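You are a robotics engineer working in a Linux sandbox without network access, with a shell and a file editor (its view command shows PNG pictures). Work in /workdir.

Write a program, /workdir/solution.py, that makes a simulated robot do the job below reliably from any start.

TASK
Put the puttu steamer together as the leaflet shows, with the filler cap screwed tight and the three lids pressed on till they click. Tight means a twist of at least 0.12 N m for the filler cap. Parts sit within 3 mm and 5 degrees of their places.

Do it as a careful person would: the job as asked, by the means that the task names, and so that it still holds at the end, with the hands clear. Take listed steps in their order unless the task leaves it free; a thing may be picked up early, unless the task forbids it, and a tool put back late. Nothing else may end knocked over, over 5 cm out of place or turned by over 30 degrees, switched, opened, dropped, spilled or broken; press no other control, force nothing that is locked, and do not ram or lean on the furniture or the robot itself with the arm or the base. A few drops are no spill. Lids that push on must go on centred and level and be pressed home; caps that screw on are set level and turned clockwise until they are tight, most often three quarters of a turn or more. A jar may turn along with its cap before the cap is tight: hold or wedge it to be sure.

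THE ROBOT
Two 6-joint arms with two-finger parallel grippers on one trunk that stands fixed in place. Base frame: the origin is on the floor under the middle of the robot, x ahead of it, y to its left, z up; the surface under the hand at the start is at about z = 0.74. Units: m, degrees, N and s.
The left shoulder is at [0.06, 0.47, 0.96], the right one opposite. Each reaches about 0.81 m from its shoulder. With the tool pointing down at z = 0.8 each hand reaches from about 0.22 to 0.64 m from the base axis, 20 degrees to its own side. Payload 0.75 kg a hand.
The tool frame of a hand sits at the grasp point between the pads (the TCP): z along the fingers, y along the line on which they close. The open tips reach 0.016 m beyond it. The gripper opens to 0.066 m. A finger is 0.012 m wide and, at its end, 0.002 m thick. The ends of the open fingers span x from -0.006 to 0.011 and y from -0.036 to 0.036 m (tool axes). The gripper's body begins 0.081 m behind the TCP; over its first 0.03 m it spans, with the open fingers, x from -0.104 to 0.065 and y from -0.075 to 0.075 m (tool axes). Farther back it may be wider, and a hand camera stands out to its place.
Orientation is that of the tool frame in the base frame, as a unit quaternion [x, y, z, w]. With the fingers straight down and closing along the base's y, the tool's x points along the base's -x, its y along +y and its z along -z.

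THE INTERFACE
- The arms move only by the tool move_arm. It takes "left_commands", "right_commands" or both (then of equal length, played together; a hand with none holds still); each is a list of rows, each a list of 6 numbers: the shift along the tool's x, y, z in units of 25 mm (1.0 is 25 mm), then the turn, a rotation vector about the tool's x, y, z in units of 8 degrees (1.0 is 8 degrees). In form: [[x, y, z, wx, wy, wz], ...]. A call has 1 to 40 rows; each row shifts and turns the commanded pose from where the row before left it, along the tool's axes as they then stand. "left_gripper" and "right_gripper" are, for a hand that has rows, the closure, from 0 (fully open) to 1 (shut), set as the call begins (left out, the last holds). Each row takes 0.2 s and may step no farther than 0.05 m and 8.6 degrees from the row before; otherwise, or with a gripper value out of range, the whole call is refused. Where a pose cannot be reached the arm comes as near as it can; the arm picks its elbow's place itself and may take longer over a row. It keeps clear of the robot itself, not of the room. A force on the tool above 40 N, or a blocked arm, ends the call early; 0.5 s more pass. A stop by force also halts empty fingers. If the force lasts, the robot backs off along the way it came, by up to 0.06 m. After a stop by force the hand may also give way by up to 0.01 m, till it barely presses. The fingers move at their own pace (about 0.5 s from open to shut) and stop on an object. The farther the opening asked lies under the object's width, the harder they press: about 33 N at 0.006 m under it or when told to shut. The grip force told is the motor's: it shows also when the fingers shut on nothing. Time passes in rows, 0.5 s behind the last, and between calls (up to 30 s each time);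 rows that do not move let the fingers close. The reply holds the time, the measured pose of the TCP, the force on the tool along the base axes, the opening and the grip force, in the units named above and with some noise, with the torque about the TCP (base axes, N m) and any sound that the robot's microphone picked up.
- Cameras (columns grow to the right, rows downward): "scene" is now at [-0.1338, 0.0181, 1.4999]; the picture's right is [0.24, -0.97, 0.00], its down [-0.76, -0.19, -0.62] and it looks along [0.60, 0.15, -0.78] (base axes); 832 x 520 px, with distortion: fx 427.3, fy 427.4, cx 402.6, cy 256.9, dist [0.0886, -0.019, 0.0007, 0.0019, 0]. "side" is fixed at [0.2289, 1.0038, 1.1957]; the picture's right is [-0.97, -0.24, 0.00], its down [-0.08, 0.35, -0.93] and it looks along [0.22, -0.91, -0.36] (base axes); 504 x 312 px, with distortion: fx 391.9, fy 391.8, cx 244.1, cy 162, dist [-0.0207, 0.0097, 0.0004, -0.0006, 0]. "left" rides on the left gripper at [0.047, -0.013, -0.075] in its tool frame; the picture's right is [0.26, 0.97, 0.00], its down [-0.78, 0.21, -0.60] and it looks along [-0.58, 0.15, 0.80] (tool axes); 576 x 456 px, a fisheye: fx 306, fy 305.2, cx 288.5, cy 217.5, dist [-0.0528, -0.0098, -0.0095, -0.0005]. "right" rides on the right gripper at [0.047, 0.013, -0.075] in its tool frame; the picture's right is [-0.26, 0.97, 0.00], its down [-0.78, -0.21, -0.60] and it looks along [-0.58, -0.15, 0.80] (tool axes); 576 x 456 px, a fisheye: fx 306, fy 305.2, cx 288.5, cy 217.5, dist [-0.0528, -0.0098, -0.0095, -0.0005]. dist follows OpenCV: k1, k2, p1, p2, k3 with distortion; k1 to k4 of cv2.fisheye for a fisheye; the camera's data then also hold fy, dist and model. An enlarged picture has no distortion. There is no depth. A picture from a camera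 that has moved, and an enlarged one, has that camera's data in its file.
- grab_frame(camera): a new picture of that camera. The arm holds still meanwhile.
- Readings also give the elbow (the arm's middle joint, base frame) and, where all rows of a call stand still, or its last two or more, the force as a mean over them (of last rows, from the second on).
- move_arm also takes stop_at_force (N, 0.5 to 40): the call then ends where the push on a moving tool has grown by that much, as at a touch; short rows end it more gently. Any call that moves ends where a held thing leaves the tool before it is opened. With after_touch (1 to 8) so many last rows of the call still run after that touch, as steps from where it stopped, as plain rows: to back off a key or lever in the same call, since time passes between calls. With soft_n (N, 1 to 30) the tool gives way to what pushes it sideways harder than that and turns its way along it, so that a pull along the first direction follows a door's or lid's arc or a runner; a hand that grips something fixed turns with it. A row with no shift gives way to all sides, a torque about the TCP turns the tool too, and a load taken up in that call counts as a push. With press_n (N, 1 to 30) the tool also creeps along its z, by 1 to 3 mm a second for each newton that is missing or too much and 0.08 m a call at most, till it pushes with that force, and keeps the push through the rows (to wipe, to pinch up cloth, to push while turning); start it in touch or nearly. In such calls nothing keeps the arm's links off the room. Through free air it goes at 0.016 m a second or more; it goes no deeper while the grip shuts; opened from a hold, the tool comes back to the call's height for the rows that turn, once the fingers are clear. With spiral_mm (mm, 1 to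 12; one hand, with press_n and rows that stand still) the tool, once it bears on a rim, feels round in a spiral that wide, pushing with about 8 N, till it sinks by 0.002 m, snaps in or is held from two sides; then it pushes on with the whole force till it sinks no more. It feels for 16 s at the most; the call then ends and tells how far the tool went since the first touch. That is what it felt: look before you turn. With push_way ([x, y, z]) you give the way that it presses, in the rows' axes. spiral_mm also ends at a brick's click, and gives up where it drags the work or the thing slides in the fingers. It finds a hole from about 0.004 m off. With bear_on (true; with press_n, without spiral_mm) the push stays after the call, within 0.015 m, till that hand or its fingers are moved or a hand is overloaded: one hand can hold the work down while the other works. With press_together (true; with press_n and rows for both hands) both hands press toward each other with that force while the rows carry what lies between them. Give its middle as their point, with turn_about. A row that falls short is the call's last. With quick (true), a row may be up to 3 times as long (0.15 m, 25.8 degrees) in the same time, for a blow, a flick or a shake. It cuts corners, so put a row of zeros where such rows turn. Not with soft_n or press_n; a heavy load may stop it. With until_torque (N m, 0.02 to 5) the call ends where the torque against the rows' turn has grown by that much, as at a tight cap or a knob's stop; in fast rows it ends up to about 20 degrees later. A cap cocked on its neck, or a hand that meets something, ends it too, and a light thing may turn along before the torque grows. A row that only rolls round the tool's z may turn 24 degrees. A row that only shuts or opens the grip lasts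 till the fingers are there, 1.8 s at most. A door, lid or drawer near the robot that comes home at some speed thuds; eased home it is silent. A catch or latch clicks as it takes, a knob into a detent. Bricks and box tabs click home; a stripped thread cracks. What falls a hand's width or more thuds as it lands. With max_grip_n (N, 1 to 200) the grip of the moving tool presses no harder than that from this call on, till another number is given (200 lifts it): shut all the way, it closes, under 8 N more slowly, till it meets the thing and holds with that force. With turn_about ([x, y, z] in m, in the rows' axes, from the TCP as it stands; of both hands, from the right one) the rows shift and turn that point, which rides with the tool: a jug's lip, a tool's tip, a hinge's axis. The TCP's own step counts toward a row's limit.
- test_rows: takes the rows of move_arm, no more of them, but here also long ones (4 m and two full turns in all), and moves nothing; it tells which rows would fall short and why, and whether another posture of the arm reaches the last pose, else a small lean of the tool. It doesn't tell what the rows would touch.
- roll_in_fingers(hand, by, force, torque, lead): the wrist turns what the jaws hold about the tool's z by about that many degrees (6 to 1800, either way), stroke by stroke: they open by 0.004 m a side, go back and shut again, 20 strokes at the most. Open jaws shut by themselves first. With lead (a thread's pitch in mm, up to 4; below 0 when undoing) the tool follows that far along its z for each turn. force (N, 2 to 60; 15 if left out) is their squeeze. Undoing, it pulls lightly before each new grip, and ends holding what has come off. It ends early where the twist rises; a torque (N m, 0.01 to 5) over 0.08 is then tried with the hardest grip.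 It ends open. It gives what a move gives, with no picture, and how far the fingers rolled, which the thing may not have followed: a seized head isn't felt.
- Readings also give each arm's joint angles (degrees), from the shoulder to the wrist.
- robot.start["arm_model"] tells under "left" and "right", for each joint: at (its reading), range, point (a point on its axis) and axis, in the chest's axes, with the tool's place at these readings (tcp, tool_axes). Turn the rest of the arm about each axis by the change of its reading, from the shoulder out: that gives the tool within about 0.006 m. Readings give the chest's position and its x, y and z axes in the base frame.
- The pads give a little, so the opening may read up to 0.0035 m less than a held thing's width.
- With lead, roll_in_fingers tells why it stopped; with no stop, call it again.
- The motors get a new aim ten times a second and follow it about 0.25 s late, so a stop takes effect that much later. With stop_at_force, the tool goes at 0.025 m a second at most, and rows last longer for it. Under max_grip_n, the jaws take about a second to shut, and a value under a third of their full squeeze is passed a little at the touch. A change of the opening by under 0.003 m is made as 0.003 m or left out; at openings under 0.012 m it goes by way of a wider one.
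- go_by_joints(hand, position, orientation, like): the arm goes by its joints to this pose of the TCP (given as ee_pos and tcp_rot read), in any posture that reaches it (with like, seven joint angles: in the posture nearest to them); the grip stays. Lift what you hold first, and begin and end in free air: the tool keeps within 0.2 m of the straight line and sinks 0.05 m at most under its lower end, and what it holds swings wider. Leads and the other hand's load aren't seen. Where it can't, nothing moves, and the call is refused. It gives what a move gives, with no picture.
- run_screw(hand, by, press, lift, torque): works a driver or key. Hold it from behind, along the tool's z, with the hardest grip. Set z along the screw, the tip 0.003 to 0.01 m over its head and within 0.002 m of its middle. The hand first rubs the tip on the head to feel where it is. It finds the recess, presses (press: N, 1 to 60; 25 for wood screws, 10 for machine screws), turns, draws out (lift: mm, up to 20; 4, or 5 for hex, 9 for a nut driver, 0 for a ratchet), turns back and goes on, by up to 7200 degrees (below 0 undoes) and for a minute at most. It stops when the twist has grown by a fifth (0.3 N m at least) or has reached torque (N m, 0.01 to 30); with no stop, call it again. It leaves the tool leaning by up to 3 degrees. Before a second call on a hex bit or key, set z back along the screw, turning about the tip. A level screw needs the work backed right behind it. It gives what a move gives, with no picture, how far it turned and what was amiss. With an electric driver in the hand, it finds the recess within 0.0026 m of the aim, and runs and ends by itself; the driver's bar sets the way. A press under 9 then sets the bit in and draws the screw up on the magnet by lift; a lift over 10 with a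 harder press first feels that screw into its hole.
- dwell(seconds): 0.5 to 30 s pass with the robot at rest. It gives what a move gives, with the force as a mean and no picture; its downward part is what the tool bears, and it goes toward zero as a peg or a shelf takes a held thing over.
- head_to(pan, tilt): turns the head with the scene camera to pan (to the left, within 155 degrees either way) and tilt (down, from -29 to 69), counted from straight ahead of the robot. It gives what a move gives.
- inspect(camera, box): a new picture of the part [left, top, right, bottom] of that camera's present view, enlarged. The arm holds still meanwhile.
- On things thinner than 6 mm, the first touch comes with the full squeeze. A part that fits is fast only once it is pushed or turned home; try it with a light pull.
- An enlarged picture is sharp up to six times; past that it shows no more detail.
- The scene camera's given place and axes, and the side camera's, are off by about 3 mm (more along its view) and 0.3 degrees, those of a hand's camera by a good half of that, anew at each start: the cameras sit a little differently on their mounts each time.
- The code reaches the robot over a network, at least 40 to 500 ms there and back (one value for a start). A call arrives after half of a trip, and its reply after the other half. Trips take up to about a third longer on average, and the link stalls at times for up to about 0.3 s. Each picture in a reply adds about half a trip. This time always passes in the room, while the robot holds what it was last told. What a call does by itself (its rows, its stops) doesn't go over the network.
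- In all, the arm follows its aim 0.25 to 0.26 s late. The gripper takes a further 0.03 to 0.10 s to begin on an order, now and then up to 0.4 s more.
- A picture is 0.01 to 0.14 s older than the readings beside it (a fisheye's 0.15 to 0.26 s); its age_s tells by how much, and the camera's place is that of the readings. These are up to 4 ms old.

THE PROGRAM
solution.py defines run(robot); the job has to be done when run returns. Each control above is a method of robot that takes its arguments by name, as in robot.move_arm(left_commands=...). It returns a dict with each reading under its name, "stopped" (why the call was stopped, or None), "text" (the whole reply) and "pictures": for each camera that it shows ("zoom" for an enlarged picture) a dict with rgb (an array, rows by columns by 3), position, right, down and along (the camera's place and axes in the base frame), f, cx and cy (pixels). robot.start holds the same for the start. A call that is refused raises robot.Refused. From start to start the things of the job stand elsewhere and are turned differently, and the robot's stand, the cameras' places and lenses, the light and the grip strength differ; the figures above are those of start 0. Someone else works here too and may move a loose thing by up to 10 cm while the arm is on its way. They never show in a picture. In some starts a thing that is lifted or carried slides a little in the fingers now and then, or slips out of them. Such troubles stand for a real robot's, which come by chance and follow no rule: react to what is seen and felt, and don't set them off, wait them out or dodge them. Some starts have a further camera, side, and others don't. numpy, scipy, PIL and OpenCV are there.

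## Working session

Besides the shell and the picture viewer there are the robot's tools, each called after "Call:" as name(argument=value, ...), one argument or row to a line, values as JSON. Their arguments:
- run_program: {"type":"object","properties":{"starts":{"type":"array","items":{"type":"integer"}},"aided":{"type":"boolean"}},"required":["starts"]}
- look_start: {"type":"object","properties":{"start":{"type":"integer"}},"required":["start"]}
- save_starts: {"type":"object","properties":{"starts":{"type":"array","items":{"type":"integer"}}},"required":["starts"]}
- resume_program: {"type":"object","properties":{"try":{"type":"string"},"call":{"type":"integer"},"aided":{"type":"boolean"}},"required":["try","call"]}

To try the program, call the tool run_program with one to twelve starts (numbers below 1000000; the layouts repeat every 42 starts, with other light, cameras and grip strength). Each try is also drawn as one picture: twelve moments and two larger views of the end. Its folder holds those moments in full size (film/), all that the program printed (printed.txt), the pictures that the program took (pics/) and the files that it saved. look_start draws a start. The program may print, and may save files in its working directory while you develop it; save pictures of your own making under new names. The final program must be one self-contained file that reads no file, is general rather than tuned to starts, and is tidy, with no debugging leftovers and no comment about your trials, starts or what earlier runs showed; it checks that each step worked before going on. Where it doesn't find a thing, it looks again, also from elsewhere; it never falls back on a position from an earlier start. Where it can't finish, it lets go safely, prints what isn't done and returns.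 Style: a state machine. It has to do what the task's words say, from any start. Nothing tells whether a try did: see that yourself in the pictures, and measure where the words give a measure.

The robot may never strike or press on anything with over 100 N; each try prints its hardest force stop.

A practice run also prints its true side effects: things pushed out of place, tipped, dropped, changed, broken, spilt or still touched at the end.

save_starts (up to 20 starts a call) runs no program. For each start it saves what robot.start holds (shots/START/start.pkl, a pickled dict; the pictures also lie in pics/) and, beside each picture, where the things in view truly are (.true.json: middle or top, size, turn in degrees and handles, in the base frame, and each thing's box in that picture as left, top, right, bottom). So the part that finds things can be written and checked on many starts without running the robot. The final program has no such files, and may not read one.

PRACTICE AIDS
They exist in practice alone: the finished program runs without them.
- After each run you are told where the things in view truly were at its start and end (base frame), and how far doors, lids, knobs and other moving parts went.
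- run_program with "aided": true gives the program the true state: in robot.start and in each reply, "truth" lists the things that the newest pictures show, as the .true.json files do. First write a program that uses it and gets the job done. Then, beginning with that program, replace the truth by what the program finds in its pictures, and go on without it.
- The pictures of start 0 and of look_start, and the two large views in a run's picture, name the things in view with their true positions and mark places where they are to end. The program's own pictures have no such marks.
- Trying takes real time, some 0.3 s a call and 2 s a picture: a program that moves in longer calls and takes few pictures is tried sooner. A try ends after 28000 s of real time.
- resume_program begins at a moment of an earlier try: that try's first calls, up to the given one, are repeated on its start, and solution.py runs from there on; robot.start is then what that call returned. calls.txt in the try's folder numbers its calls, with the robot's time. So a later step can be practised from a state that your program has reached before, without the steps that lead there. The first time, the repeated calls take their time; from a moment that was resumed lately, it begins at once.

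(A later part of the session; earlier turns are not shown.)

```bash
cd /workdir; cat src/70_job.py
```

```text
# ---------------------------------------------------------------- the job

LEAFLET = [("plate", 0), ("cap", 0)] + [(kind, n) for kind in ("ring", "tube", "sleeve", "sieve", "lid") for n in range(3)]

# Where each kind sits: on what, how high on it, how high above that it first meets something, from how high above
# it the hand may let it slide the rest of the way, and how closely it has to be aimed (mm).
SEATS = {
    "plate": ("pot", 78, 7, 0, 1.1),
    "cap": ("plate", 36.5, 8, 0, 0.7),
    "ring": ("plate", 10, 20.4, 21, 1.5),
    "tube": ("plate", 17, 13.4, 0, 1.5),
    "sleeve": ("tube", 45, 105, 66, 1.5),
    "sieve": ("tube", 13.4, 136.6, 45, 1.0),
    "lid": ("tube", 143, 7, 0, 1.2),
}
SNUG = spread((0.8, 0.8, 1.5), (1.2, 1.2, 3))
PLAY = {"plate": spread(1.5, (1.2, 1.2, 3)), "ring": spread(1.0, 2.0), "sieve": spread(1.3, 1.2)}  # of a part on its seat
FASTENED = "cap", "lid"
EASY_REACH = 0.565  # from the shoulder to the pot, for the cap to be turned with the fingers straight down
TIGHT = 0.22  # N m as read: 0.12, the wrist's friction and a margin
PATIENCE = 9  # troubles with one step


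def tool_pose(arm, way, reach, height, lean=0.0, roll=0.0):
    """A tool pose by direction, distance from the shoulder, height, lean and roll, as for the left arm (degrees)."""
    way, lean, roll = np.radians([way * arm.side, lean, roll * arm.side])
    return pose(np.r_[arm.shoulder[:2], height] + reach * heading(way), spin(2, way) @ spin(1, np.pi - lean) @ spin(2, roll))


def sits(part, seat):
    return norm(part.pos - seat_pose(seat)[:3, 3]) < 0.003 and angle_between(part.axis, seat.holder.axis) < 4


class Job:
    """A state machine: each state does one thing, checks it and returns the next state."""

    def __init__(self, robot):
        self.robot, self.scene = robot, Scene(robot)
        self.planner = Planner(self.scene)
        self.fitted, self.troubles, self.searches, self.missed = {}, Counter(), Counter(), Counter()
        self.arm = self.step = self.part = self.seat = self.way = self.planned_hold = None
        self.board_area = self.nozzles = None
        self.strokes, self.resists, self.looks = 0, False, 0

    def run(self, state=None):
        state = state or self.survey
        while state:
            note("state", self, state)
            try:
                state = state()
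            except (Trouble, self.robot.Refused) as trouble:
                print(f"{state.__name__}: {trouble}")
                note("TROUBLE", trouble)
                self.troubles[self.step] += 1
                self.planner.failed += [self.way.q[-1]] if self.way else []
                state = getattr(trouble, "remedy", None) or self.recover
                if self.giving_up:
                    state = self.recover if self.troubles[self.step] <= PATIENCE + 3 else None
        print("Not done: " + ", ".join(f"{kind} {n + 1}" for kind, n in self.todo) if self.todo else "The steamer is put together.")

    @property
    def giving_up(self):
        return self.troubles[self.step] > PATIENCE

    @property
    def todo(self):
        return [step for step in LEAFLET if step not in self.fitted]

    # -- moves

    def fly(self, arm, goal):
        if not (arm.sure and arm.load):
            arm.take_over()
        way, room = self.planner.route(arm, goal)
        arm.parked = False
        if not arm.load:
            return arm.follow(way, 0.28, room=room)
        for leg in way:
            arm.follow([leg], 0.18, room=room)
            self.mind_load()

    def park(self, *arms):
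        for arm in arms:
            if not arm.parked:
                self.fly(arm, arm.solve(tool_pose(arm, 25, 0.27, 1.07, 0, 60)))
                arm.parked = True

    def travel(self, arm, goal):
        """Move an arm through free air, with the other one put aside."""
        self.park(*(other for other in self.scene.arms if other is not arm))
        self.fly(arm, goal)

    def rise(self, height, speed=0.07):
        """Go straight up; where the arm is too short for that, back along the fingers or less far."""
        arm, back = self.arm, -self.arm.T[:3, 2]
        for share, way in itertools.product((1, 0.6, 0.3), (UP, 0.6 * (UP + back), back)):
            legs = arm.legs(shifted(arm.T, share * height * way))
            if legs:
                return arm.follow(legs, speed)

    def lower_to(self, height, speed):
        """Lower the held part along the axis of its seat; tells by how much it fell short."""
        self.arm.go_straight([self.tool_over_seat(height)], speed, free=False)
        note("lower", height / MM, self.offset / MM, self.arm.force)
        return self.offset[2] - height

    def clear_view(self):
        """Open the fingers wide, out of the camera's way."""
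        self.arm.set_opening(OPEN)
        self.arm.pause(2)
        self.looks = 0

    def close_on(self, tool):
        """Shut the fingers on the part with the tool at that pose."""
        arm, part, grip = self.arm, self.part, GRIPS[self.part.kind]
        across, along = {"ring": (2.2, 0.8), "cap": (1.1, 3), "lid": (1.2, 3)}.get(part.kind, (1.6, 1.2 if fallen(part) else 5))
        arm.settle(np.zeros(3), tool[:3, 3], across * MM, along * MM)
        arm.shut(grip.force)
        note("grasp", part.kind, arm.gap, twist_between(tool, arm.T))
        if not self.gripping():
            self.missed[arm, part.kind] += 1
            raise Trouble(f"the fingers closed to {arm.gap / MM:.0f} mm on the {part.kind}")
        T = presented(part)[0]
        astray = apply(inverse(arm.T) @ T, grip.height * MM * UP)[1] - hold_for(part.kind, 0)[1, 3]
        part.put(arm, shifted(T, -astray * arm.T[:3, 1]), 0)
        part.put(arm, part.T, self.slippage(1.5))
        arm.load, part.snagged = part, False

    def mind_load(self):
        """Notice if the part has gone, or if the fingers have slid from the plate's neck to its thread."""
        arm, part = self.arm, self.part
        if not self.gripping():
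            raise Trouble(f"the {part.kind} has left the fingers")
        if part.kind == "plate" and arm.gap < 0.0135 and bare(self.hold) < 28:
            part.put(arm, shifted(part.T, (bare(self.hold) - 38) * MM * part.axis), self.slippage(3))
            raise Trouble("the plate has slid down in the fingers")

    def let_go(self, T):
        """Open the fingers; the part then lies at about T."""
        arm, part, holder = self.arm, self.part, self.seat.holder
        if part.kind in FASTENED:
            arm.relax()
        arm.open_to(parted(part.kind))
        arm.load = None
        part.put(holder, T, PLAY.get(part.kind, SNUG) if self.mounting else STANDING)
        self.jostle()

    def jostle(self):
        """What bears the part may have been pushed a little."""
        for bearer in self.seat.holder.stack if self.mounting else ():
            bearer.loosen(spread((0.7, 0.7, 0.05), (0.1, 0.1, 0.7)))

    # -- measures

    @property
    def mounting(self):
        return self.seat.holder is not self.scene.board

    @property
    def hold(self):
        return inverse(self.arm.T) @ self.part.T

    @property
    def offset(self):
        return apply(inverse(seat_pose(self.seat)), self.part.pos)

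    @property
    def seated(self):
        """The part's pose if it sits in its place."""
        target = seat_pose(self.seat)
        return pose(target[:3, 3], swing(self.part.axis, target[:3, 2]) @ self.part.T[:3, :3])

    @property
    def caught(self):
        """Whether the part has been let go on its seat or on the way down to it."""
        return self.mounting and self.part.parent is self.seat.holder and norm(self.offset[:2]) < 0.012

    @property
    def threaded(self):
        """Whether the part is the cap and has come down on its thread, so that it must not be lifted."""
        return self.part.kind == "cap" and self.mounting and norm(self.offset[:2]) < 0.01 and self.offset[2] < 0.0068

    def sighted(self, higher):
        """The part's pose if it is that much higher than thought, on the same line of sight from the head."""
        sight = self.part.pos - self.scene.head.pos
        return shifted(self.part.T, higher * sight / sight[2])

    def slippage(self, size):
        """How unsure the held part's place is if it has slid and turned between the pads by about that many mm and degrees."""
        pads = inverse(self.hold) @ pose(UP * GRIPS[self.part.kind].pad * MM)
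        lever = carried(np.kron(np.eye(2), pads[:3, :3]), -pads[:3, 3])
        return lever @ spread(size * np.array([1, 0.4, 1]), size * np.array([0.6, 1, 0.6])) @ lever.T

    def gripping(self):
        width = GRIPS[self.part.kind].width
        least = 9 if self.part.kind == "plate" else max(width - 5, 0.4 * width)
        return least < self.arm.gap / MM < width + 2.5

    def clicked(self):
        return self.part.kind == "lid" and self.mounting and ("snap" in self.arm.heard or "click" in self.arm.heard)

    def look(self, **options):
        return self.scene.look([self.part] + [self.seat.holder] * self.mounting, self.arm, **options)

    def tool_over_seat(self, height):
        """The tool's pose with the held part that high above its seat."""
        return shifted(seat_pose(self.seat) @ pose(rot=spin(2, self.way.yaw)), height * UP) @ inverse(self.hold)

    def hook_poses(self):
        tools = self.planner.hooking(self.arm, self.part, self.hold, self.seat, self.tool_over_seat(self.seat.stroke), 0)[1]
        if tools is None:
            raise Trouble(f"no room to hook the {self.part.kind} on")
        return tools

    def caught_poses(self):
        """How the part may lie if it was caught on its way down to the seat."""
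        seat, kind = seat_pose(self.seat), self.part.kind
        flat = [shifted(seat, height * UP) for height in np.arange(0.006, self.seat.stroke + 0.003, 0.005)]
        if kind == "ring":
            return flat + [seat @ pose((RADIUS[kind] * np.sin(tilt) * UP - 9 * tilt ** 2 * high) * MM, turn(tilt * np.cross(high, UP)))
                           for tilt in np.radians([21, 13, 26]) for high in heading(np.radians(np.arange(0, 360, 20)))]
        return flat

    def slid_poses(self):
        """How the held part may lie if it has turned between the pads or sunk."""
        pads = self.arm.T @ pose(UP * GRIPS[self.part.kind].pad * MM)
        return [shifted(pads @ pose(rot=spin(1, np.radians(turned))) @ inverse(pads) @ self.part.T, -sunk * MM * UP)
                for turned in (0, 7, -7, 14, -14, 22, -22, 31, -31) for sunk in (0, 6, 12, 18)][1:]

    def seat_for(self, kind, n):
        holder, height, *lengths = SEATS[kind]
        holder = self.scene.all("pot")[0] if holder == "pot" else self.fitted[holder, n * (holder == "tube")]
        offset, yaws = height * UP, ANY_YAW
        inward = inverse(holder.T)[:3] @ np.r_[self.scene.left.shoulder, 1]
        if kind == "plate":
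            yaws = np.arctan2(inward[1], inward[0]) + np.radians(np.add.outer([0, 120, 240], [-8, 0, 8]).ravel())
        elif kind in ("ring", "tube"):
            self.nozzles = self.nozzles or sorted(NOZZLES, key=lambda nozzle: nozzle @ inward)
            offset = offset + self.nozzles[n]
        return Seat(holder, offset, *np.multiply(lengths, MM), yaws)

    def pot_too_far(self):
        return norm((self.scene.all("pot")[0].pos - self.scene.left.shoulder)[:2]) - EASY_REACH

    # -- states

    def survey(self):
        """Put the arms aside, find the parts, and learn from them where the hands truly are."""
        scene = self.scene
        self.park(*scene.arms)
        scene.aim_head()
        scene.find(scene.tiles())
        if not scene.all("pot"):
            raise Trouble("the pot is not to be seen")
        for arm, way in ((scene.right, -42), (scene.left, -25)):
            for turned, reach, height, lean, roll in ((0, 0.42, 1.02, 0, 0), (-12, 0.52, 1.0, 28, 150), (8, 0.4, 0.98, 0, 80)):
                self.travel(arm, arm.solve(tool_pose(arm, way + turned, reach, height, lean, roll)))
                scene.look([], arm)
        standing = np.array([part.pos[:2] for part in scene.parts if scene.on_board(part)])
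        self.board_area = cv2.convexHull(standing.astype(np.float32))
        return self.search if scene.missing else self.choose

    def review(self):
        """Put the arms aside and take stock."""
        self.park(*self.scene.arms)
        self.scene.review()
        return self.search if self.scene.missing and self.searches[self.step] < 3 and not self.giving_up else self.resume

    def search(self):
        """Look for the missing parts with the hands' cameras, first around where one was last seen."""
        scene = self.scene
        self.searches[self.step] += 1
        targets = [(np.array([x, y, scene.board.pos[2]]), scene.board) for x, y in
                   itertools.product(*(np.linspace(low + 0.09, high - 0.09, int((high - low) / 0.16)) for low, high in WORK_AREA))]
        targets += [(plate.at(PLATE_TOP), plate) for plate in scene.all("plate")] * 2
        for target, bearer in sorted(targets, key=lambda target: norm(target[0] - scene.last_seen)):
            for arm in sorted(scene.arms, key=lambda arm: norm(target - arm.shoulder)):
                postures = scene.missing and not arm.load and self.planner.viewpoints(arm, target, (0.2, 0.29))
                if postures:
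                    arm.set_opening(OPEN)
                    self.travel(arm, (min if bearer is scene.board else max)(postures, key=lambda q: abs(wrapped(q[5] - arm.q[5]))))
                    scene.search_from(arm, target, bearer)
                    break
        return self.resume

    def resume(self):
        """Go on from where things are now."""
        self.fitted = {step: part for step, part in self.fitted.items() if part in self.scene.parts and part.stack[1:]}
        if not (self.arm and self.arm.load):
            unchecked = self.part in self.scene.parts and self.part not in self.fitted.values() and self.part.kind not in FASTENED
            return self.check if unchecked and self.caught else self.choose
        return self.carry if self.todo[0] == self.step and self.seat.holder in self.scene.parts else self.set_down

    def choose(self):
        """Take up the leaflet's next step: pick a part for it, and have it handed on if it is out of reach."""
        scene = self.scene
        if self.giving_up or not self.todo:
            return self.finish
        if self.board_area is None:
            return self.survey
        if scene.doubted:
            return self.review
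        kind, n = self.step = self.todo[0]
        if not scene.all("pot"):
            raise Trouble("the pot is not to be seen")
        seat = self.seat_for(kind, n)
        loose = sorted((part for part in scene.all(kind) if part not in self.fitted.values()),
                       key=lambda part: norm(part.pos - scene.left.shoulder))
        loose = [part for part in loose if part.parent is not scene.board] or loose
        if not loose:
            raise Trouble(f"no {kind} is to be seen")
< truncated lines 312-427 >
...(self):
        arm = self.arm
        ways = self.planner.ways_to_seat(arm, self.part, self.hold, self.seat)
        if not ways:
            raise Trouble(f"no way to seat the {self.part.kind}", self.set_down)
        self.planned_hold = self.hold
        roll = -2.4 if self.part.kind == "cap" else arm.q[5]
        self.way = min(ways, key=lambda way: way.cost + ((way.q[0, 5] - roll) / 2) ** 2)
        note("way", self.way.cost, np.degrees(self.way.q[0]), self.way.short)
        self.travel(arm, self.way.q[-1])
        return self.align

    def align(self):
        """See how the part lies in the hand and against its seat, and bring it just over that."""
        arm, part, seat = self.arm, self.part, self.seat
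        part.loosen(self.slippage(1.5))
        hooked = self.mounting and part.kind in HOOKS
        for looks in range(3):
            self.mind_load()
            before = apply(self.hold, SKIN[part.kind])
            if not self.look(least=0.86 if HEIGHT[part.kind] > 45 else 0.55) and not self.look(else_at=self.slid_poses()):
                self.scene.doubted |= set(getattr(seat.holder, "stack", ()))
                raise Trouble(f"the {part.kind} is not seen in the hand over its place")
            note("seen", self.offset / MM, angle_between(part.axis, UP), twist_between(self.planned_hold, self.hold) * np.repeat([1000, 57.3], 3))
            now = apply(self.hold, SKIN[part.kind])
            if norm(now - apply(self.planned_hold, SKIN[part.kind])).max() > 0.012 or norm(self.offset[:2]) > 0.025:
                return self.carry
            if hooked and bare(self.hold) < 1.8 and self.troubles[self.step] < PATIENCE - 1:
                raise Trouble(f"the {part.kind} lies too deep in the fingers", self.set_down)
            poised = self.hook_poses()[0] if hooked else \
                arm.tool(arm.solve(self.tool_over_seat(seat.stroke)) - np.eye(6)[1] * 0.005 / self.reach)
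            if norm(poised[:3, 3] - arm.pos) > 0.003:
                arm.go_straight([poised], 0.03)
            slid = norm(now - before).max() > 0.005
            part.loosen(self.slippage(1.5 if slid else 0.3))
            if not slid and (looks or part.kind != "cap"):
                break
        foot = self.hold[:3, 3]
        arm.settle(foot, apply(poised, foot), seat.within, 3.3 * seat.within)
        return self.hook if hooked else self.enter if self.mounting else self.lower

    def hook(self):
        arm, part = self.arm, self.part
        for tool in self.hook_poses()[1:]:
            arm.go_straight([tool], 0.02, free=False)
            note("hook", self.offset / MM - self.seat.stroke / MM * UP, twist_between(tool, arm.T) * np.repeat([1000, 57.3], 3), arm.force)
        self.jostle()
        if part.kind == "ring":  # the finger inside it can't pass the nozzle, so it is let go just below the top
            for beyond in (0.0007, 0.0015, 0.0025):
                short = self.offset[2] - self.seat.stroke + min(bare(self.hold) - 0.1, 3.7) * MM
                if short > 0:
                    arm.dip((short + beyond) / self.reach)
                    note("dip", self.offset / MM - self.seat.stroke / MM * UP, arm.force)
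            return self.release
        if self.offset[2] > self.seat.stroke - 0.002:
            raise Trouble(f"the {part.kind} doesn't go on")
        return self.press if part.kind == "lid" else self.lower

    @property
    def reach(self):
        return norm((self.part.pos - self.arm.shoulder)[:2])

    def enter(self):
        """Let the part down past the first rim that it has to clear."""
        arm, part, seat = self.arm, self.part, self.seat
        for depth in (self.offset[2] - seat.stroke + 0.005, 0.003):
            if self.offset[2] > seat.stroke - 0.0022:
                arm.dip(depth / self.reach)
                note("enter", seat.stroke / MM, self.offset / MM, arm.force)
        self.jostle()
        if part.kind == "cap":
            return self.start_thread
        if self.offset[2] > seat.stroke - 0.002:
            part.put(arm, self.sighted(np.clip(seat.stroke - self.offset[2], -0.005, 0)), part.slack)  # it stands on the rim
            raise Trouble(f"the {part.kind} doesn't go in")
        return self.lower

    def lower(self):
        end = self.way.short or (0.0015 if self.part.kind == "ring" else -0.002)
        for length in (0.02, 0.04):
            if self.offset[2] > end + length + 0.012 and self.lower_to(self.offset[2] - length, 0.035) > 0.0055:
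                raise Trouble(f"the {self.part.kind} sticks")
        if self.lower_to(end, 0.03) > 0.008:
            raise Trouble(f"the {self.part.kind} doesn't go down")
        return self.draw_near if self.part.kind == "plate" and self.mounting and self.pot_too_far() > 0.006 else self.release

    def draw_near(self):
        """Pull the pot closer, by the plate that now sits in it."""
        arm, pot, far = self.arm, self.seat.holder, self.pot_too_far()
        others = [part for part in self.scene.parts if part not in (pot, self.part)]
        ways = spin(2, np.radians([0, 15, -15, 30, -30, 45, -45])) @ unit((arm.shoulder - pot.pos) * (1, 1, 0))
        ways *= max(min(far, 0.04), far - 0.012)
        room = np.minimum(self.planner.distance(pot.skin + ways[:, None], others), 0.012)
        before = self.part.pos
        arm.go_straight([shifted(self.tool_over_seat(-0.002), ways[room.argmax()])], 0.02, free=False)
        pot.put(pot.parent, shifted(pot.T, (self.part.pos - before) * (1, 1, 0)), STANDING)
        return self.release

    def start_thread(self):
        """Give the cap a first small turn and see that it has come down on the thread."""
        arm = self.arm
        self.strokes, self.resists, upright = 0, False, angle_between(arm.T[:3, 2], -UP) < 4
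        arm.send([arm.pressing(arm.q, 3)] * 3)
        if upright and self.offset[2] > 0.006:
            arm.roll_to(min(np.degrees(arm.aim[5]) + 60, 165), 10)
        if self.offset[2] > 0.006:
            arm.pause(2)
            self.part.loosen(spread(1, 1))
            if not (self.look() and self.threaded):
                raise Trouble("the cap doesn't take the thread")
        return self.screw if upright else self.regrip

    def screw(self):
        """Turn the cap as far as the wrist goes, or till it resists."""
        arm = self.arm
        self.strokes += 1
        if self.strokes > 9:
            raise Trouble("the cap doesn't get tight")
        arm.send([arm.pressing(arm.q, 3)] * 3)
        self.resists = self.resists or bool(arm.roll_to(140, 10, until_torque=0.08)["stopped"]) or arm.torque[2] > 0.12
        note("stroke", self.resists, np.degrees(arm.q[5]), self.offset / MM, arm.torque, arm.force)
        if not self.gripping():
            raise Trouble("the cap has left the fingers")
        return self.tighten if self.resists else self.regrip

    def tighten(self):
        """Bear down on the cap, which keeps the plate from turning along, and twist it till it is tight."""
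        arm, plate, felt = self.arm, self.seat.holder, [0.0]
        arm.send([arm.aim + arm.pressing(arm.q, 19) - arm.pressing(arm.q, 3)] * 4)
        plate.loosen(spread((1, 1, 0), (0, 0, 6)))
        plate.parent.loosen(spread((2, 2, 0), 0))
        while np.degrees(arm.aim[5]) < 168 and len(felt) <= 14:
            arm.roll_to(np.degrees(arm.aim[5]) + 4, 4)
            felt.append(arm.torque[2])
            note("tighten", np.degrees(arm.q[5]), self.offset / MM, arm.torque, arm.force)
            if np.mean(sorted(felt)[-2:]) > TIGHT:
                return self.fastened
        self.resists = len(felt) <= 14 or np.mean(felt) > 0.1
        return self.regrip

    def regrip(self):
        """Let go of the cap, turn the wrist back and take it again."""
        arm, part, target = self.arm, self.part, seat_pose(self.seat)
        self.let_go(shifted(target, UP * np.clip(self.offset[2], 0, 0.005)))

        def upright(roll):
            return np.r_[arm.solve(pose(part.pos, target[:3, :3]) @ inverse(hold_for("cap", 0)))[:5], roll]

        if angle_between(arm.T[:3, 2], -UP) > 4:
            arm.go_straight([arm.tool(upright(arm.q[5]))], 0.05)
        arm.roll_to(-165, 22)
        arm.pause(1)
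        if not self.look(head=False):
            self.scene.doubted.add(part)
            raise Trouble("the cap is not seen on the neck")
        note("regrip", self.offset / MM)
        goal = upright(arm.q[5])
        arm.follow([goal[None]], 0.02)
        self.close_on(arm.tool(goal))
        return self.screw

    def press(self):
        """Push the lid straight down, harder and harder, till it clicks."""
        arm = self.arm
        for force in (6, 12, 17, 21, 25, 29, 33):
            arm.send([arm.pressing(arm.solve(self.tool_over_seat(self.offset[2])), force)] * 4)
            note("press", force, self.offset / MM, arm.force, arm.heard)
            if self.clicked():
                return self.fastened
        raise Trouble("the lid doesn't click")

    def fastened(self):
        """The part was felt tight or heard to click, so it is not to be taken again."""
        self.fitted[self.step] = self.part
        return self.release

    def release(self):
        back, held = self.seat.stroke + 0.6 * HOVER - self.offset[2], self.arm.T
        self.let_go(self.seated)
        if self.part.kind == "ring" and self.mounting:  # the inner finger must not drag it up again
            self.arm.go_straight([shifted(held, 0.005 * (UP - held[:3, 1]))], 0.03, free=False)
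        self.rise(max(back, hover(self.arm.T, self.part.top)))
        if not self.mounting:
            return self.choose
        self.clear_view()
        return self.check

    def check(self):
        """See that the part sits in its place."""
        part, seat = self.part, self.seat
        part.put(seat.holder, self.seated, part.slack)
        self.looks += 1
        if not self.look(least=0.55 if part.kind == "sieve" else 0.72, else_at=self.caught_poses()):
            part.put(seat.holder, self.seated, part.slack)
            if self.looks < 3:
                return self.look_again
            self.scene.doubted.add(part)
            raise Trouble(f"the {part.kind} is not seen in its place")
        tilt = angle_between(part.axis, seat.holder.axis)
        note("CHECK", part.kind, self.offset / MM, tilt)
        if sits(part, seat):
            if part.kind not in FASTENED:
                self.fitted[self.step] = part
            return self.choose
        if part.kind != "ring" and self.looks < 2:
            return self.look_again
        wedged = part.kind == "ring" and norm(self.offset[:2]) < 0.004 and tilt < 19 + 4 * (self.troubles[self.step] % 2)
        raise Trouble(f"the {part.kind} doesn't sit in its place", self.tamp if wedged else self.choose)

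    def look_again(self):
        """Bring the hand's camera over the seat from another side."""
        arm = self.arm
        postures = self.planner.viewpoints(arm, seat_pose(self.seat)[:3, 3] + self.seat.stroke * UP, (0.08, 0.12, 0.18))
        if postures:
            self.travel(arm, max(postures, key=lambda q: abs(wrapped(q[5] - arm.q[5]))))
        return self.check

    def tamp(self):
        """Free a ring that hangs askew on its nozzle: with the fingers shut, wipe its high side down and outward."""
        arm, part, target = self.scene.left, self.part, seat_pose(self.seat)
        self.arm, high = arm, unit(-part.axis * (1, 1, 0))
        edge = (part.at(HEIGHT["ring"]) + RADIUS["ring"] * MM * swing(UP, part.axis) @ high - target[:3, 3]) @ high
        start = max(edge + (-0.0004 if self.troubles[self.step] % 2 else 0.0006), 0.0233)
        path = target[:3, 3] + np.array([(start, 0.016), (start, 0.006), (0.0262, -0.003), (0.0262, -0.007)]) @ (high, UP) + self.seat.stroke * UP
        over = pose(path[0], np.column_stack([np.cross(high, UP), high, UP]))

        def check(q):
            wide = self.planner.clearance(arm, q, 0, met=part.stack + self.scene.all("cap"))[0].min()
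            return (crowding(wide) + abs(q[0, 5] - arm.q[5]) / 2 if wide > 0.003 else np.inf), 0.0

        for lean in (0, 15, -15, 30, -30):
            ways = self.planner.ways(arm, over, pose(FINGERTIPS, spin(1, np.radians(lean) - np.pi)), np.array([0, np.pi]), np.array([-0.023, 0, 0.025]), check)
            if ways:
                break
        else:
            raise Trouble("no way to push the ring down")
        arm.set_opening(0)
        self.travel(arm, ways[0].q[-1])
        self.look(head=False)
        tools = shifted(arm.tool(ways[0].q[1]), path - path[0] + seat_pose(self.seat)[:3, 3] - target[:3, 3])
        arm.go_straight([tools[0]], 0.03)
        arm.settle(FINGERTIPS, apply(tools[0], FINGERTIPS), 0.001, 0.005)
        arm.go_straight(tools[1:], 0.02, free=False)
        note("tamp", start / MM, twist_between(tools[-1], arm.T)[:3] / MM, arm.force)
        part.put(self.seat.holder, seat_pose(self.seat), part.slack)
        self.jostle()
        arm.go_straight([shifted(arm.T, 0.004 * high + 0.01 * UP), shifted(arm.T, 0.004 * high + 0.045 * UP)], 0.05)
        self.clear_view()
        return self.check

    def recover(self):
        """After any trouble: back off, and go on with what is still in the hand or else take stock."""
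        arm, part = self.arm, self.part
        if arm and arm.load:
            arm.pause(3)
            near = norm(self.offset[:2]) < 0.02
            if self.clicked():
                return self.fastened
            if near and self.mounting and not self.gripping():  # it may have dropped into its place
                return self.release
            if self.gripping() and self.threaded:
                return self.release if self.giving_up else self.regrip
            if self.gripping():
                self.rise(max(0.01, near * (self.seat.stroke + 0.6 * HOVER - self.offset[2])))
                if self.giving_up or self.troubles[self.step] % 3 == 0:
                    return self.set_down
                return self.review if self.scene.doubted else self.carry
            self.scene.lose(part)
            arm.load = None
        if arm and not arm.parked:
            arm.open_to(GRIPS[part.kind].opening * MM)
            self.rise(0.055)
        return self.review

    def set_down(self):
        """Stand the held part on the board, to take it afresh."""
        for spot in self.free_spots(self.arm, self.part):
            if self.planner.ways_to_seat(self.arm, self.part, self.hold, spot):
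                self.seat = spot
                return self.carry
        raise Trouble(f"no place to stand the {self.part.kind}")

    def finish(self):
        """Take the hands away and see that everything still is in its place."""
        self.park(*self.scene.arms)
        if not self.todo and not self.scene.look([self.fitted["tube", n] for n in range(3)]):
            raise Trouble("the steamer doesn't look right", self.review)


def run(robot):
    Job(robot).run()
```

```bash
cd /workdir; sed -n 305,432p src/70_job.py
```

```text
            raise Trouble("the pot is not to be seen")
        seat = self.seat_for(kind, n)
        loose = sorted((part for part in scene.all(kind) if part not in self.fitted.values()),
                       key=lambda part: norm(part.pos - scene.left.shoulder))
        loose = [part for part in loose if part.parent is not scene.board] or loose
        if not loose:
            raise Trouble(f"no {kind} is to be seen")
        if kind not in FASTENED and sits(loose[0], seat):
            self.fitted[self.step] = loose[0]
            return self.choose
        plans = []
        for part in loose:
            plan = self.planner.transfer(scene.left, part, seat)
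            if plan:
                plans.append((plan[0], scene.left, part, seat, plan[1]))
                if plan[1].cost < 1:
                    break
        if min([plan[4].cost for plan in plans], default=np.inf) > 2.5:
            for part in loose:
                relay = self.relay(scene.right, part, seat) or not plans and self.relay(scene.left, part, seat)
                if relay:
                    plans.append(relay)
                    break
        if not plans:
            self.part, self.seat = loose[0], seat
            if kind == "ring" and self.caught:
                return self.tamp
            if kind == "ring" and self.part.parent is seat.holder and not hung(self.part):
                self.part.snagged = True
                return self.choose
            raise Trouble(f"no way to bring a {kind} to its place", self.make_room)
        note("plans", [(round(float(p[0]), 1), p[1].name, p[2].pos, round(angle_between(p[4].hold[:3, 2], -UP))) for p in plans])
        _, self.arm, self.part, self.seat, self.way = min(plans, key=lambda plan: plan[0])
        return self.approach

    def free_spots(self, arm, part, shunned=None):
        """Free places on the board for an arm to stand a part, those first where the left arm can take it well."""
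        scene = self.scene
        grid = np.array([(x, y, scene.board.pos[2]) for x, y in itertools.product(*(np.arange(*ends, 0.015) for ends in WORK_AREA))
                         if cv2.pointPolygonTest(self.board_area, (x, y), True) > 0.012])
        others = [other for other in scene.parts if other is not part]
        room = np.min([norm((grid - other.pos)[:, :2]) - RADIUS[other.kind] * MM for other in others], 0) - RADIUS[part.kind] * MM
        shade = np.max([other.skin[:, 2].max() - grid[:, 2] - norm((grid - other.pos)[:, :2]) for other in others], 0)
        costs = np.maximum(norm(grid - scene.left.shoulder) - 0.56, 0) + np.maximum(norm(grid - arm.shoulder) - 0.6, 0) \
            + 2 * np.maximum(0.05 - room, 0) + np.maximum(shade, 0) + np.where(room > 0.012, 0, np.inf)
        if shunned:
            costs += 3 * np.maximum(0.14 - norm(grid - shunned.pos), 0)
        places = []
        for k in np.argsort(costs):
            if len(places) < 10 and np.isfinite(costs[k]) and all(norm(grid[k] - other) > 0.025 for other in places):
                places.append(grid[k])
        return [Seat(scene.board, apply(inverse(scene.board.T), place) / MM, 0.003, 0, 0.005, ANY_YAW) for place in places]

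    def relay(self, arm, part, seat):
        """A plan for an arm to stand a part where the left arm can take it well."""
        planner, left, was, best = self.planner, self.scene.left, part.local, None
        if norm((part.pos - arm.shoulder)[:2]) > norm((part.pos - left.shoulder)[:2]) + 0.06:
            return None
        for tried, spot in enumerate(self.free_spots(arm, part)):
            if best and tried >= 3:
                break
            first = planner.transfer(arm, part, spot)
            part.local = pose(spot.offset * MM)
            second = first and planner.transfer(left, part, seat)
            part.local = was
            if second and (not best or second[0] + 0.3 * first[0] + 2 < best[0]):
                best = second[0] + 0.3 * first[0] + 2, arm, part, spot, first[1]
        return best

    def make_room(self):
        """Stand the loose part that most hems in the wanted one somewhere else."""
        scene, wanted = self.scene, self.part
        loose = [part for part in scene.parts if part.parent is scene.board and part.kind != "pot" and part is not wanted]

        def out_of_reach(*without):
            parts, scene.parts = scene.parts, [part for part in scene.parts if part not in without]
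            ways = any(self.planner.ways_to_take(arm, wanted, hold) for arm in scene.arms for hold in holds_for(wanted))
            scene.parts = parts
            return not ways

        if out_of_reach(*loose):
            return self.review
        for part in sorted(sorted(loose, key=lambda part: norm(part.pos - wanted.pos) - part.extent)[:4], key=out_of_reach):
            for arm in sorted(scene.arms, key=lambda arm: norm(part.pos - arm.shoulder)):
                for spot in self.free_spots(arm, part, wanted):
                    plan = self.planner.transfer(arm, part, spot)
                    if plan:
                        self.arm, self.part, self.seat, self.way = arm, part, spot, plan[1]
                        return self.approach
        return self.review

    def approach(self):
        """Bring the open hand over the part and see exactly where that is."""
        arm, part = self.arm, self.part
        arm.set_opening(GRIPS[part.kind].opening * MM)
        self.travel(arm, self.way.q[-1])
        part.loosen(spread((1, 1, 0.1), 0.05))
        expected = part.skin
        beside_board = [self.sighted(-BOARD_THICKNESS)] if self.troubles[self.step] and self.scene.on_board(part) else ()
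        if not self.scene.look([part], arm, head=False, else_at=beside_board):
            self.scene.doubted.add(part)
            raise Trouble(f"the {part.kind} is not where it was")
        if self.scene.doubted and self.troubles[self.step] < 2:
            raise Trouble("something has been moved")
        if norm(part.skin - expected).max() > 0.012 and part.axis[2] < 0.98:
            raise Trouble(f"the {part.kind} lies otherwise than was planned for", self.choose)
        return self.regrip if self.threaded else self.grasp

    def grasp(self):
        arm, part = self.arm, self.part
        tool = presented(part)[0] @ pose(rot=spin(2, self.way.yaw)) @ inverse(self.way.hold)
        if part.kind == "ring" and not hung(part):
            tool = shifted(tool, -min(self.missed[arm, "ring"], 2) * 0.8 * MM * UP)  # the tips ride over it if they are too high
        arm.go_straight([shifted(tool, (hover(tool, part.top) - 0.012) * UP), shifted(tool, 0.0005 * UP)], 0.045)
        if norm(arm.pos - tool[:3, 3]) > 0.009:
            raise Trouble(f"the fingers don't get round the {part.kind}")
        caught = self.caught
        self.close_on(tool)
        self.rise(HOVER + caught * max(self.seat.stroke - self.offset[2] - 0.012, 0), 0.05)
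        self.mind_load()
        return self.carry

    def carry(self):
        arm = self.arm
        ways = self.planner.ways_to_seat(arm, self.part, self.hold, self.seat)
        if not ways:
            raise Trouble(f"no way to seat the {self.part.kind}", self.set_down)
        self.planned_hold = self.hold
```

```bash
cd /workdir; cat src/50_scene.py
```

```text
# ---------------------------------------------------------------- finding the parts and keeping track of them

WORK_AREA = (0.18, 0.74), (-0.45, 0.69)
BOARD_HEIGHT, BOARD_THICKNESS = 0.75, 0.012
STANDING = spread((2.5, 2.5, 0.4), (0.15, 0.15, 1.0))
LYING = spread(2.5, (2, 2.5, 0))
TILTS_ON_BOARD = {"ring": (18, 38), "tube": (90,), "sleeve": (90,), "sieve": (97,), "lid": (15,)}  # of a dropped part, degrees
TILTS_ON_PLATE = {"cap": (0,), "ring": (0, 20, 35, 50, 65), "lid": (0, 20, 40)}


def around(point, reach=0.1):
    """The ranges of x and y near a point."""
    return np.add.outer(point[:2], (-reach, reach))


class Scene:
    """The arms, the cameras and the parts that have been found."""

    def __init__(self, robot):
        self.robot, self.belief = robot, Belief()
        self.left, self.right = self.arms = [Arm(robot, self.belief, name) for name in ("left", "right")]
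        self.head, self.board = Frame(self.belief), Frame(self.belief)
        self.board.put(None, pose(UP * BOARD_HEIGHT), spread((0, 0, 5), 0))
        self.parts, self.doubted = [], set()
        self.missing = [Part(self.belief, kind) for kind, count in COUNT.items() for _ in range(count)]
        self.overview, self.last_seen = None, np.r_[np.mean(WORK_AREA, 1), BOARD_HEIGHT]

    def all(self, kind):
        return [part for part in self.parts if part.kind == kind]

    def on_board(self, part):
        return abs(part.pos[2] - self.board.pos[2]) < 0.003 and part.axis[2] > 0.99

    # -- pictures

    def aim_head(self):
        way = np.r_[np.mean(WORK_AREA, 1), BOARD_HEIGHT] - self.robot.start["pictures"]["scene"]["position"]
        self.robot.head_to(pan=float(np.degrees(np.arctan2(way[1], way[0]))),
                           tilt=float(np.degrees(np.arctan2(-way[2], norm(way[:2])))))
        self.robot.dwell(seconds=0.5)
        pic = self.robot.grab_frame(camera="scene")["pictures"]["scene"]
        self.head.put(None, camera_pose(pic), spread(3, 0.3))
        self.overview = View(pic, self.head)

    def zoom(self, points):
        """An enlarged picture from the head that takes in these points, without what the arms hide."""
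        uv, size = self.overview.project(points), self.overview.size
        half = np.minimum(max((np.ptp(uv, axis=0) / size).max(), 1 / 6), 1) * size / 2
        middle = np.clip((uv.min(0) + uv.max(0)) / 2, half, size - half)
        box = np.r_[middle - half, middle + half].round().astype(int).tolist()
        view = View(self.robot.inspect(camera="scene", box=box)["pictures"]["zoom"], self.head)
        for arm in self.arms:
            places = arm.chain(arm.q + arm.play(arm.q))[0]
            for piece in finger_pieces(arm.gap) + [box_points(box) for box in BODY]:
                view.cover(apply(arm.T, piece.reshape(-1, 3)), 3)
            for link in (places[1:3], places[2:4]):
                view.cover(padded(link, 0.045), 3)
        return view

    def zoom_on(self, parts, margin=0.015):
        return self.zoom(padded(np.vstack([part.skin for part in parts]), margin))

    def hand_view(self, arm):
        view = View(self.robot.grab_frame(camera=arm.name)["pictures"][arm.name], arm.camera)
        for piece in finger_pieces(arm.gap):
            view.cover(apply(arm.T, piece.reshape(-1, 3)), 4)
        return view

    # -- the search

    def search_from(self, arm, target, bearer):
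        """Search for the missing parts around a point of the board or the plate, with a hand's camera."""
        view, from_head = self.hand_view(arm), self.zoom(padded(target[None], 0.13))
        self.explain([view, from_head], [], 0)
        self.find([(view, around(target))])
        self.find_dropped([(view, around(target))], bearer, [from_head])

    def stand(self, part, pos, cov=STANDING, yaw=0.0):
        part.put(self.board, pose(np.r_[pos[:2], self.board.pos[2]], spin(2, yaw)), cov)

    def spots(self, view, part, area, blur=2):
        """The places in an area where the view has most edges like those of the part, if it were shifted there."""
        cell, grid, eye = 0.05, np.linspace(-0.025, 0.025, 21), view.camera.pos
        twists = np.zeros((6, grid.size ** 2))
        twists[:2] = np.reshape(np.meshgrid(grid, grid), (2, -1))
        found, was = [], part.T
        for x, y in itertools.product(*(np.arange(low + cell / 2, high + cell / 2, cell) for low, high in area)):
            part.put(part.parent, pose((x, y, was[2, 3]), was[:3, :3]), part.slack)
            points, ways, weights = part.outline(eye, (14 if part.kind in ("pot", "plate") else 6) * MM / norm(part.pos - eye))
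            keep = ~part.hides(points, eye)
            if part.kind == "plate":
                keep &= abs(norm((points - part.pos)[:, :2]) - 0.05) > 0.03
            trace = Trace(view, part, points[keep], ways[keep], weights[keep])
            scores = trace.scores(twists, blur) / trace.weights.sum()
            found.append((scores.max(), np.array([x, y]) + twists[:2, scores.argmax()]))
        part.put(part.parent, was, part.slack)
        return sorted(found, key=lambda spot: -spot[0])

    def fit_standing(self, view, part, place):
        """Fit a part that stands near this place; the pose and the share of its edges that were found."""
        results = []
        for yaw in np.radians(np.arange(0, 120, 15) if part.kind == "plate" else [0]):
            self.stand(part, place, spread((2.5, 2.5, 3), (0.15, 0.15, 6 * (part.kind == "plate"))), yaw)
            fit = Fit([view], [part], self.near(part)).search(3, 300).refine((2.0, 1.3, 1.0))
            results.append((self.evidence(fit), part.T))
            fit.undo()
        return max(results, key=lambda result: result[0])

    @staticmethod
    def evidence(fit):
        """The share of a single part's edges that were found, less if most of it is out of the first view's sight."""
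        view, part = fit.views[0], fit.parts[0]
        eye, count = view.camera.pos, fit.match(part, view)[1]
        points = part.outline(eye, 4 / view.f[0])[0]
        return fit.match()[0] * min(1.0, 0.5 + 0.7 * count / (~part.hides(points, eye)).sum()) * (count > 25)

    def near(self, part):
        return [other for other in self.parts if other is not part and norm(other.middle - part.middle) < 0.3]

    def overlaps(self, part):
        core, others = (part.skin + part.middle) / 2, [other for other in self.near(part) if other not in part.stack]
        return any(other.distance(part.skin).min() < -0.004 for other in others) \
            or any(norm(other.middle - core).min() < 0.6 * RADIUS[other.kind] * MM for other in others if other.kind != "cap")

    def confirm(self, part, T, view, least):
        """Count a part that may stand at T as found if it does; without a view, a close look is taken."""
        part.put(self.board, T, spread((3, 3, 5), (0.3, 0.3, 2 * (part.kind == "plate"))))
        if self.overlaps(part):
            return False
        view = view or self.zoom_on([part])
        fit = Fit([view], [part], self.near(part)).search().refine()
        found, evidence = part.T, self.evidence(fit)
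        sunk = part.kind == "tube" and part.pos[2] < self.board.pos[2] - 0.006
        fit.undo()
        note("confirm", part.kind, found[:3, 3], (evidence, fit.match()[1]))
        if evidence < least:
            return False
        if not sunk:
            ray = found[:3, 3] - view.camera.pos
            level = found[:3, 3] + ray * (self.board.pos[2] - found[2, 3]) / ray[2]
            self.stand(part, level, yaw=np.arctan2(found[1, 0], found[0, 0]))
        else:
            part.put(self.board, found, spread(4, 0.3))
        Fit([view], [part], self.near(part)).search().refine().accept()
        self.missing.remove(part)
        self.parts.append(part)
        return True

    def tiles(self):
        """Pictures from the head that cover the work area, each with its piece of that."""
        cuts = [np.linspace(low, high, 1 + int(np.ceil((high - low) / most))) for (low, high), most in zip(WORK_AREA, (0.3, 0.4))]
        areas = [(across, along) for across in zip(cuts[0], cuts[0][1:]) for along in zip(cuts[1], cuts[1][1:])]
        return [(self.zoom(padded(np.array(list(itertools.product(*area, (0.75, 0.87)))), 0.06)), area) for area in areas]

    def find(self, tiles, least=0.8):
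        """Search the pictures for the missing parts, standing upright."""
        for kind in COUNT:
            wanted = [part for part in self.missing if part.kind == kind]
            if not wanted:
                continue
            self.stand(wanted[0], (0, 0))
            spots = sorted((spot + (view,) for view, area in tiles for spot in self.spots(view, wanted[0], area)),
                           key=lambda spot: -spot[0])
            places, fits = [], []
            for score, place, view in spots:
                self.stand(wanted[0], place)
                if score > 0.45 and len(places) < len(wanted) + 4 and all(norm(place - other) > 0.012 for other in places) \
                        and not self.overlaps(wanted[0]):
                    places.append(place)
                    fits.append(self.fit_standing(view, wanted[0], place) + (view,))
                    if sum(fit[0] > 0.9 for fit in fits) == len(wanted):
                        break
            for match, T, view in sorted(fits, key=lambda fit: -fit[0]):
                plain = view.fisheye or match > 0.92 and kind not in ("pot", "plate", "tube")
                if wanted and match > least and self.confirm(wanted[0], T, view if plain else None, least - 0.1):
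                    wanted.pop(0)

    def may_lie(self, part, views):
        """Whether the part's pose makes sense: in reach, on its bearer, clear of the others and, if flat, not seen edge on."""
        edge_on = HEIGHT[part.kind] < 30 and all(part.axis @ unit(view.camera.pos - part.pos) < 0.35 for view in views)
        borne = part.parent is self.board or norm((part.middle - part.parent.pos)[:2]) < RADIUS[part.parent.kind] * MM
        in_reach = min(norm(part.middle - arm.shoulder) for arm in self.arms) < 0.75
        return in_reach and borne and not edge_on and not self.overlaps(part)

    def bed(self, part, view):
        """Raise the part along its line of sight till it no longer cuts into the others."""
        T, sight, others = part.T, view.camera.pos - part.middle, self.near(part)
        poses = shifted(T, np.arange(0, 0.03, 0.004)[:, None] * sight / sight[2])
        cuts = np.min([other.distance(apply(poses, SKIN[part.kind])).min(1) for other in others] + [np.zeros(len(poses))], 0)
        part.put(part.parent, poses[np.argmax(cuts > -0.003)], LYING)

    def find_lying(self, part, bearer, tiles, tilts, further):
        """Search the pictures for a missing part that lies on the bearer with one of these tilts, perhaps against something."""
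        floor = bearer.pos[2] if bearer is self.board else bearer.at(PLATE_TOP)[2]
        rolls = part.kind in ("tube", "sleeve")
        spots, tried, fits = [], [], []
        for tilt in tilts:
            for yaw in range(0, 180 if rolls else 360, 6 if tilt > 80 else 15 if tilt > 30 else 30 if tilt else 360):
                rot = spin(2, np.radians(yaw)) @ spin(1, np.radians(tilt))
                lying = pose(UP * (floor - (SKIN[part.kind] @ rot[2]).min()), rot)
                part.put(bearer, lying, LYING)
                spots += [(score, shifted(lying, np.r_[place, 0]), view)
                          for view, area in tiles for score, place in self.spots(view, part, area, 4)]
        for score, T, view in sorted(spots, key=lambda spot: -spot[0])[:500]:
            part.put(bearer, T, LYING)
            if len(tried) == 14 or sum(norm(part.middle - other) < 0.02 for other in tried) > (not rolls) * 2:
                continue
            middle = part.middle
            self.bed(part, view)
            if self.may_lie(part, [view]):
                tried.append(middle)
                for way_round in [part.T] + [part.T @ pose(UP * HEIGHT[part.kind] * MM, spin(0, np.pi))] * rolls:
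                    part.put(bearer, way_round, 16 * LYING)
                    fit = Fit([view, *further], [part], self.near(part)).search(10, 6000).refine()
                    fits.append((fit.merit() * self.may_lie(part, fit.views), part.T, view))
                    note("fallen", score, part.middle / MM, part.axis, self.evidence(fit), fit.match()[1])
                    fit.undo()
        for _, T, view in sorted(fits, key=lambda fit: -fit[0])[:3]:
            part.put(bearer, T, 4 * LYING)
            view = view if further else self.zoom_on([part], 0.03)
            fit = Fit([view, *further], [part], self.near(part)).search(10, 6000).refine()
            note("fallen!", part.middle / MM, part.axis, self.evidence(fit), fit.match()[1])
            if self.evidence(fit) > (0.75 if further else 0.8) and self.may_lie(part, fit.views):
                fit.accept()
                self.missing.remove(part)
                return self.parts.append(part)
            fit.undo()

    def find_dropped(self, tiles, bearer, further=()):
        """Search for the missing parts in the ways that they may lie on the board or the plate after a fall;
        what is found has to match the further views too."""
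        if bearer is self.board:
            for (view, _), other in itertools.product(tiles, self.parts):
                view.cover(other.skin, 2)
        for part in list(self.missing):
            self.find_lying(part, bearer, tiles, (TILTS_ON_BOARD if bearer is self.board else TILTS_ON_PLATE).get(part.kind, ()), further)

    # -- keeping track

    def pile(self, part):
        """The part and those that it bears."""
        return [other for other in self.parts if part in other.stack]

    def lose(self, part):
        for rider in self.pile(part):
            self.parts.remove(rider)
            self.missing.append(rider)
        self.last_seen = part.pos

    def look(self, focus, arm=None, head=True, least=0.55, else_at=()):
        """Correct the belief from fresh pictures; tells whether the parts in focus were about where they should be,
        or the first of them at one of the other poses given."""
        views = ([self.hand_view(arm)] if arm else []) + ([self.zoom_on(focus)] if head and focus else [])
        if len(else_at):
            self.pick_pose(views, focus[0], focus[1:], [focus[0].T] + list(else_at))
        return self.explain(views, focus, least)

    def pick_pose(self, views, part, bearers, poses):
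        """Put a part at the pose near which it fits the views best; the first is the likeliest."""
        poses, pile, merits = inverse(part.parent.T) @ poses, self.pile(part), []
        if bearers:
            self.explain(views, bearers, 0.55, pile)
        for local in poses:
            part.put(part.parent, part.parent.T @ local, part.slack)
            fit = Fit(views, pile, self.near(part)).search(5, 600).refine((2.0, 1.3, 1.0))
            match, count = fit.match()
            merits.append(match - 1 / np.sqrt(count + 1) + 0.08 * (not merits))
            fit.undo()
            note("pose", part.kind, match, count)
            if merits[-1] > 0.84:
                break
        part.put(part.parent, part.parent.T @ poses[np.argmax(merits)], part.slack)

    def explain(self, views, focus, least, unsure=()):
        """Fit all but the unsure parts to the views, allowing those in focus more and more freedom till they match."""
        for part in self.parts:
            part.loosen(spread(0.04, 0.01))
        cov, fits = self.belief.cov.copy(), []
        for freedom in (0, 1, 3):
            for part in {bearer for part in focus for bearer in part.stack}:
                part.loosen(freedom ** 2 * part.slack)
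            fit = Fit(views, [part for part in self.parts if part not in unsure], unsure).search(8, 2000 * (1 + freedom)).refine()
            each = [fit.match(part, view) for part in focus + [None] for view in views]
            seen = all(match > 0.55 or count < 40 for match, count in map(fit.match, focus)) \
                and all(match > least and count > 15 for match, count in map(fit.match, focus[:1])) and fit.match()[0] > 0.55
            note("look", fit, focus, seen, freedom)
            fit.undo()
            self.belief.cov[:] = cov
            if seen:
                fits.append((fit.merit() - 5 * freedom, fit))
                if all(match > 0.75 - 10 / max(count, 1) for match, count in each) \
                        and all(fit.match(part)[0] > 0.88 for part in focus if isinstance(part.parent, Arm)):
                    break
        if fits:
            fit = max(fits, key=lambda pair: pair[0])[1]
            fit.accept()
            self.doubted |= {part for part in self.parts if fit.match(part)[0] < 0.3 and fit.match(part)[1] > 60}
        return bool(fits)

    def retrace(self, plate):
        """Find the plate on the pot again, after it has turned or both have been moved."""
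        pot, place = plate.parent, self.spots(self.zoom(padded(plate.skin, 0.11)), plate, around(plate.pos, 0.125))[0][1]
        self.stand(pot, pot.pos[:2] + place - plate.pos[:2], yaw=pot.yaw)
        return self.look([plate], else_at=plate.T @ pose(rot=spin(2, np.radians(sorted(range(-180, 180, 10), key=abs)[1:]))))

    def review(self):
        """With the arms aside: give up the parts that are gone from their places, and search for all that are missing."""
        for plate in self.all("plate"):
            if isinstance(plate.parent, Part) and (self.look([plate], least=0.7) or self.retrace(plate)):
                self.doubted -= set(plate.stack)
        tiles = self.tiles()
        fit = Fit([view for view, _ in tiles], self.parts).refine()
        fit.undo()
        for part in list(self.parts):
            match, count = fit.match(part)
            loose = part.parent is self.board and len(self.pile(part)) == 1
            exposed = loose or part.kind == "tube"
            if part in self.parts and (exposed and match < 0.7 and count > 30 or part in self.doubted) \
                    and not isinstance(part.stack[-1].parent, Arm) and not self.look([part], least=0.7 if loose else 0.55):
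                note("lost", part.kind, part.pos, match, count)
                self.lose(part)
        self.doubted = set()
        self.find(tiles)
        for plate in self.all("plate") if self.missing else ():
            self.find_dropped([(self.zoom_on([plate], 0.03), around(plate.pos))], plate)
        self.find_dropped(tiles, self.board)
```

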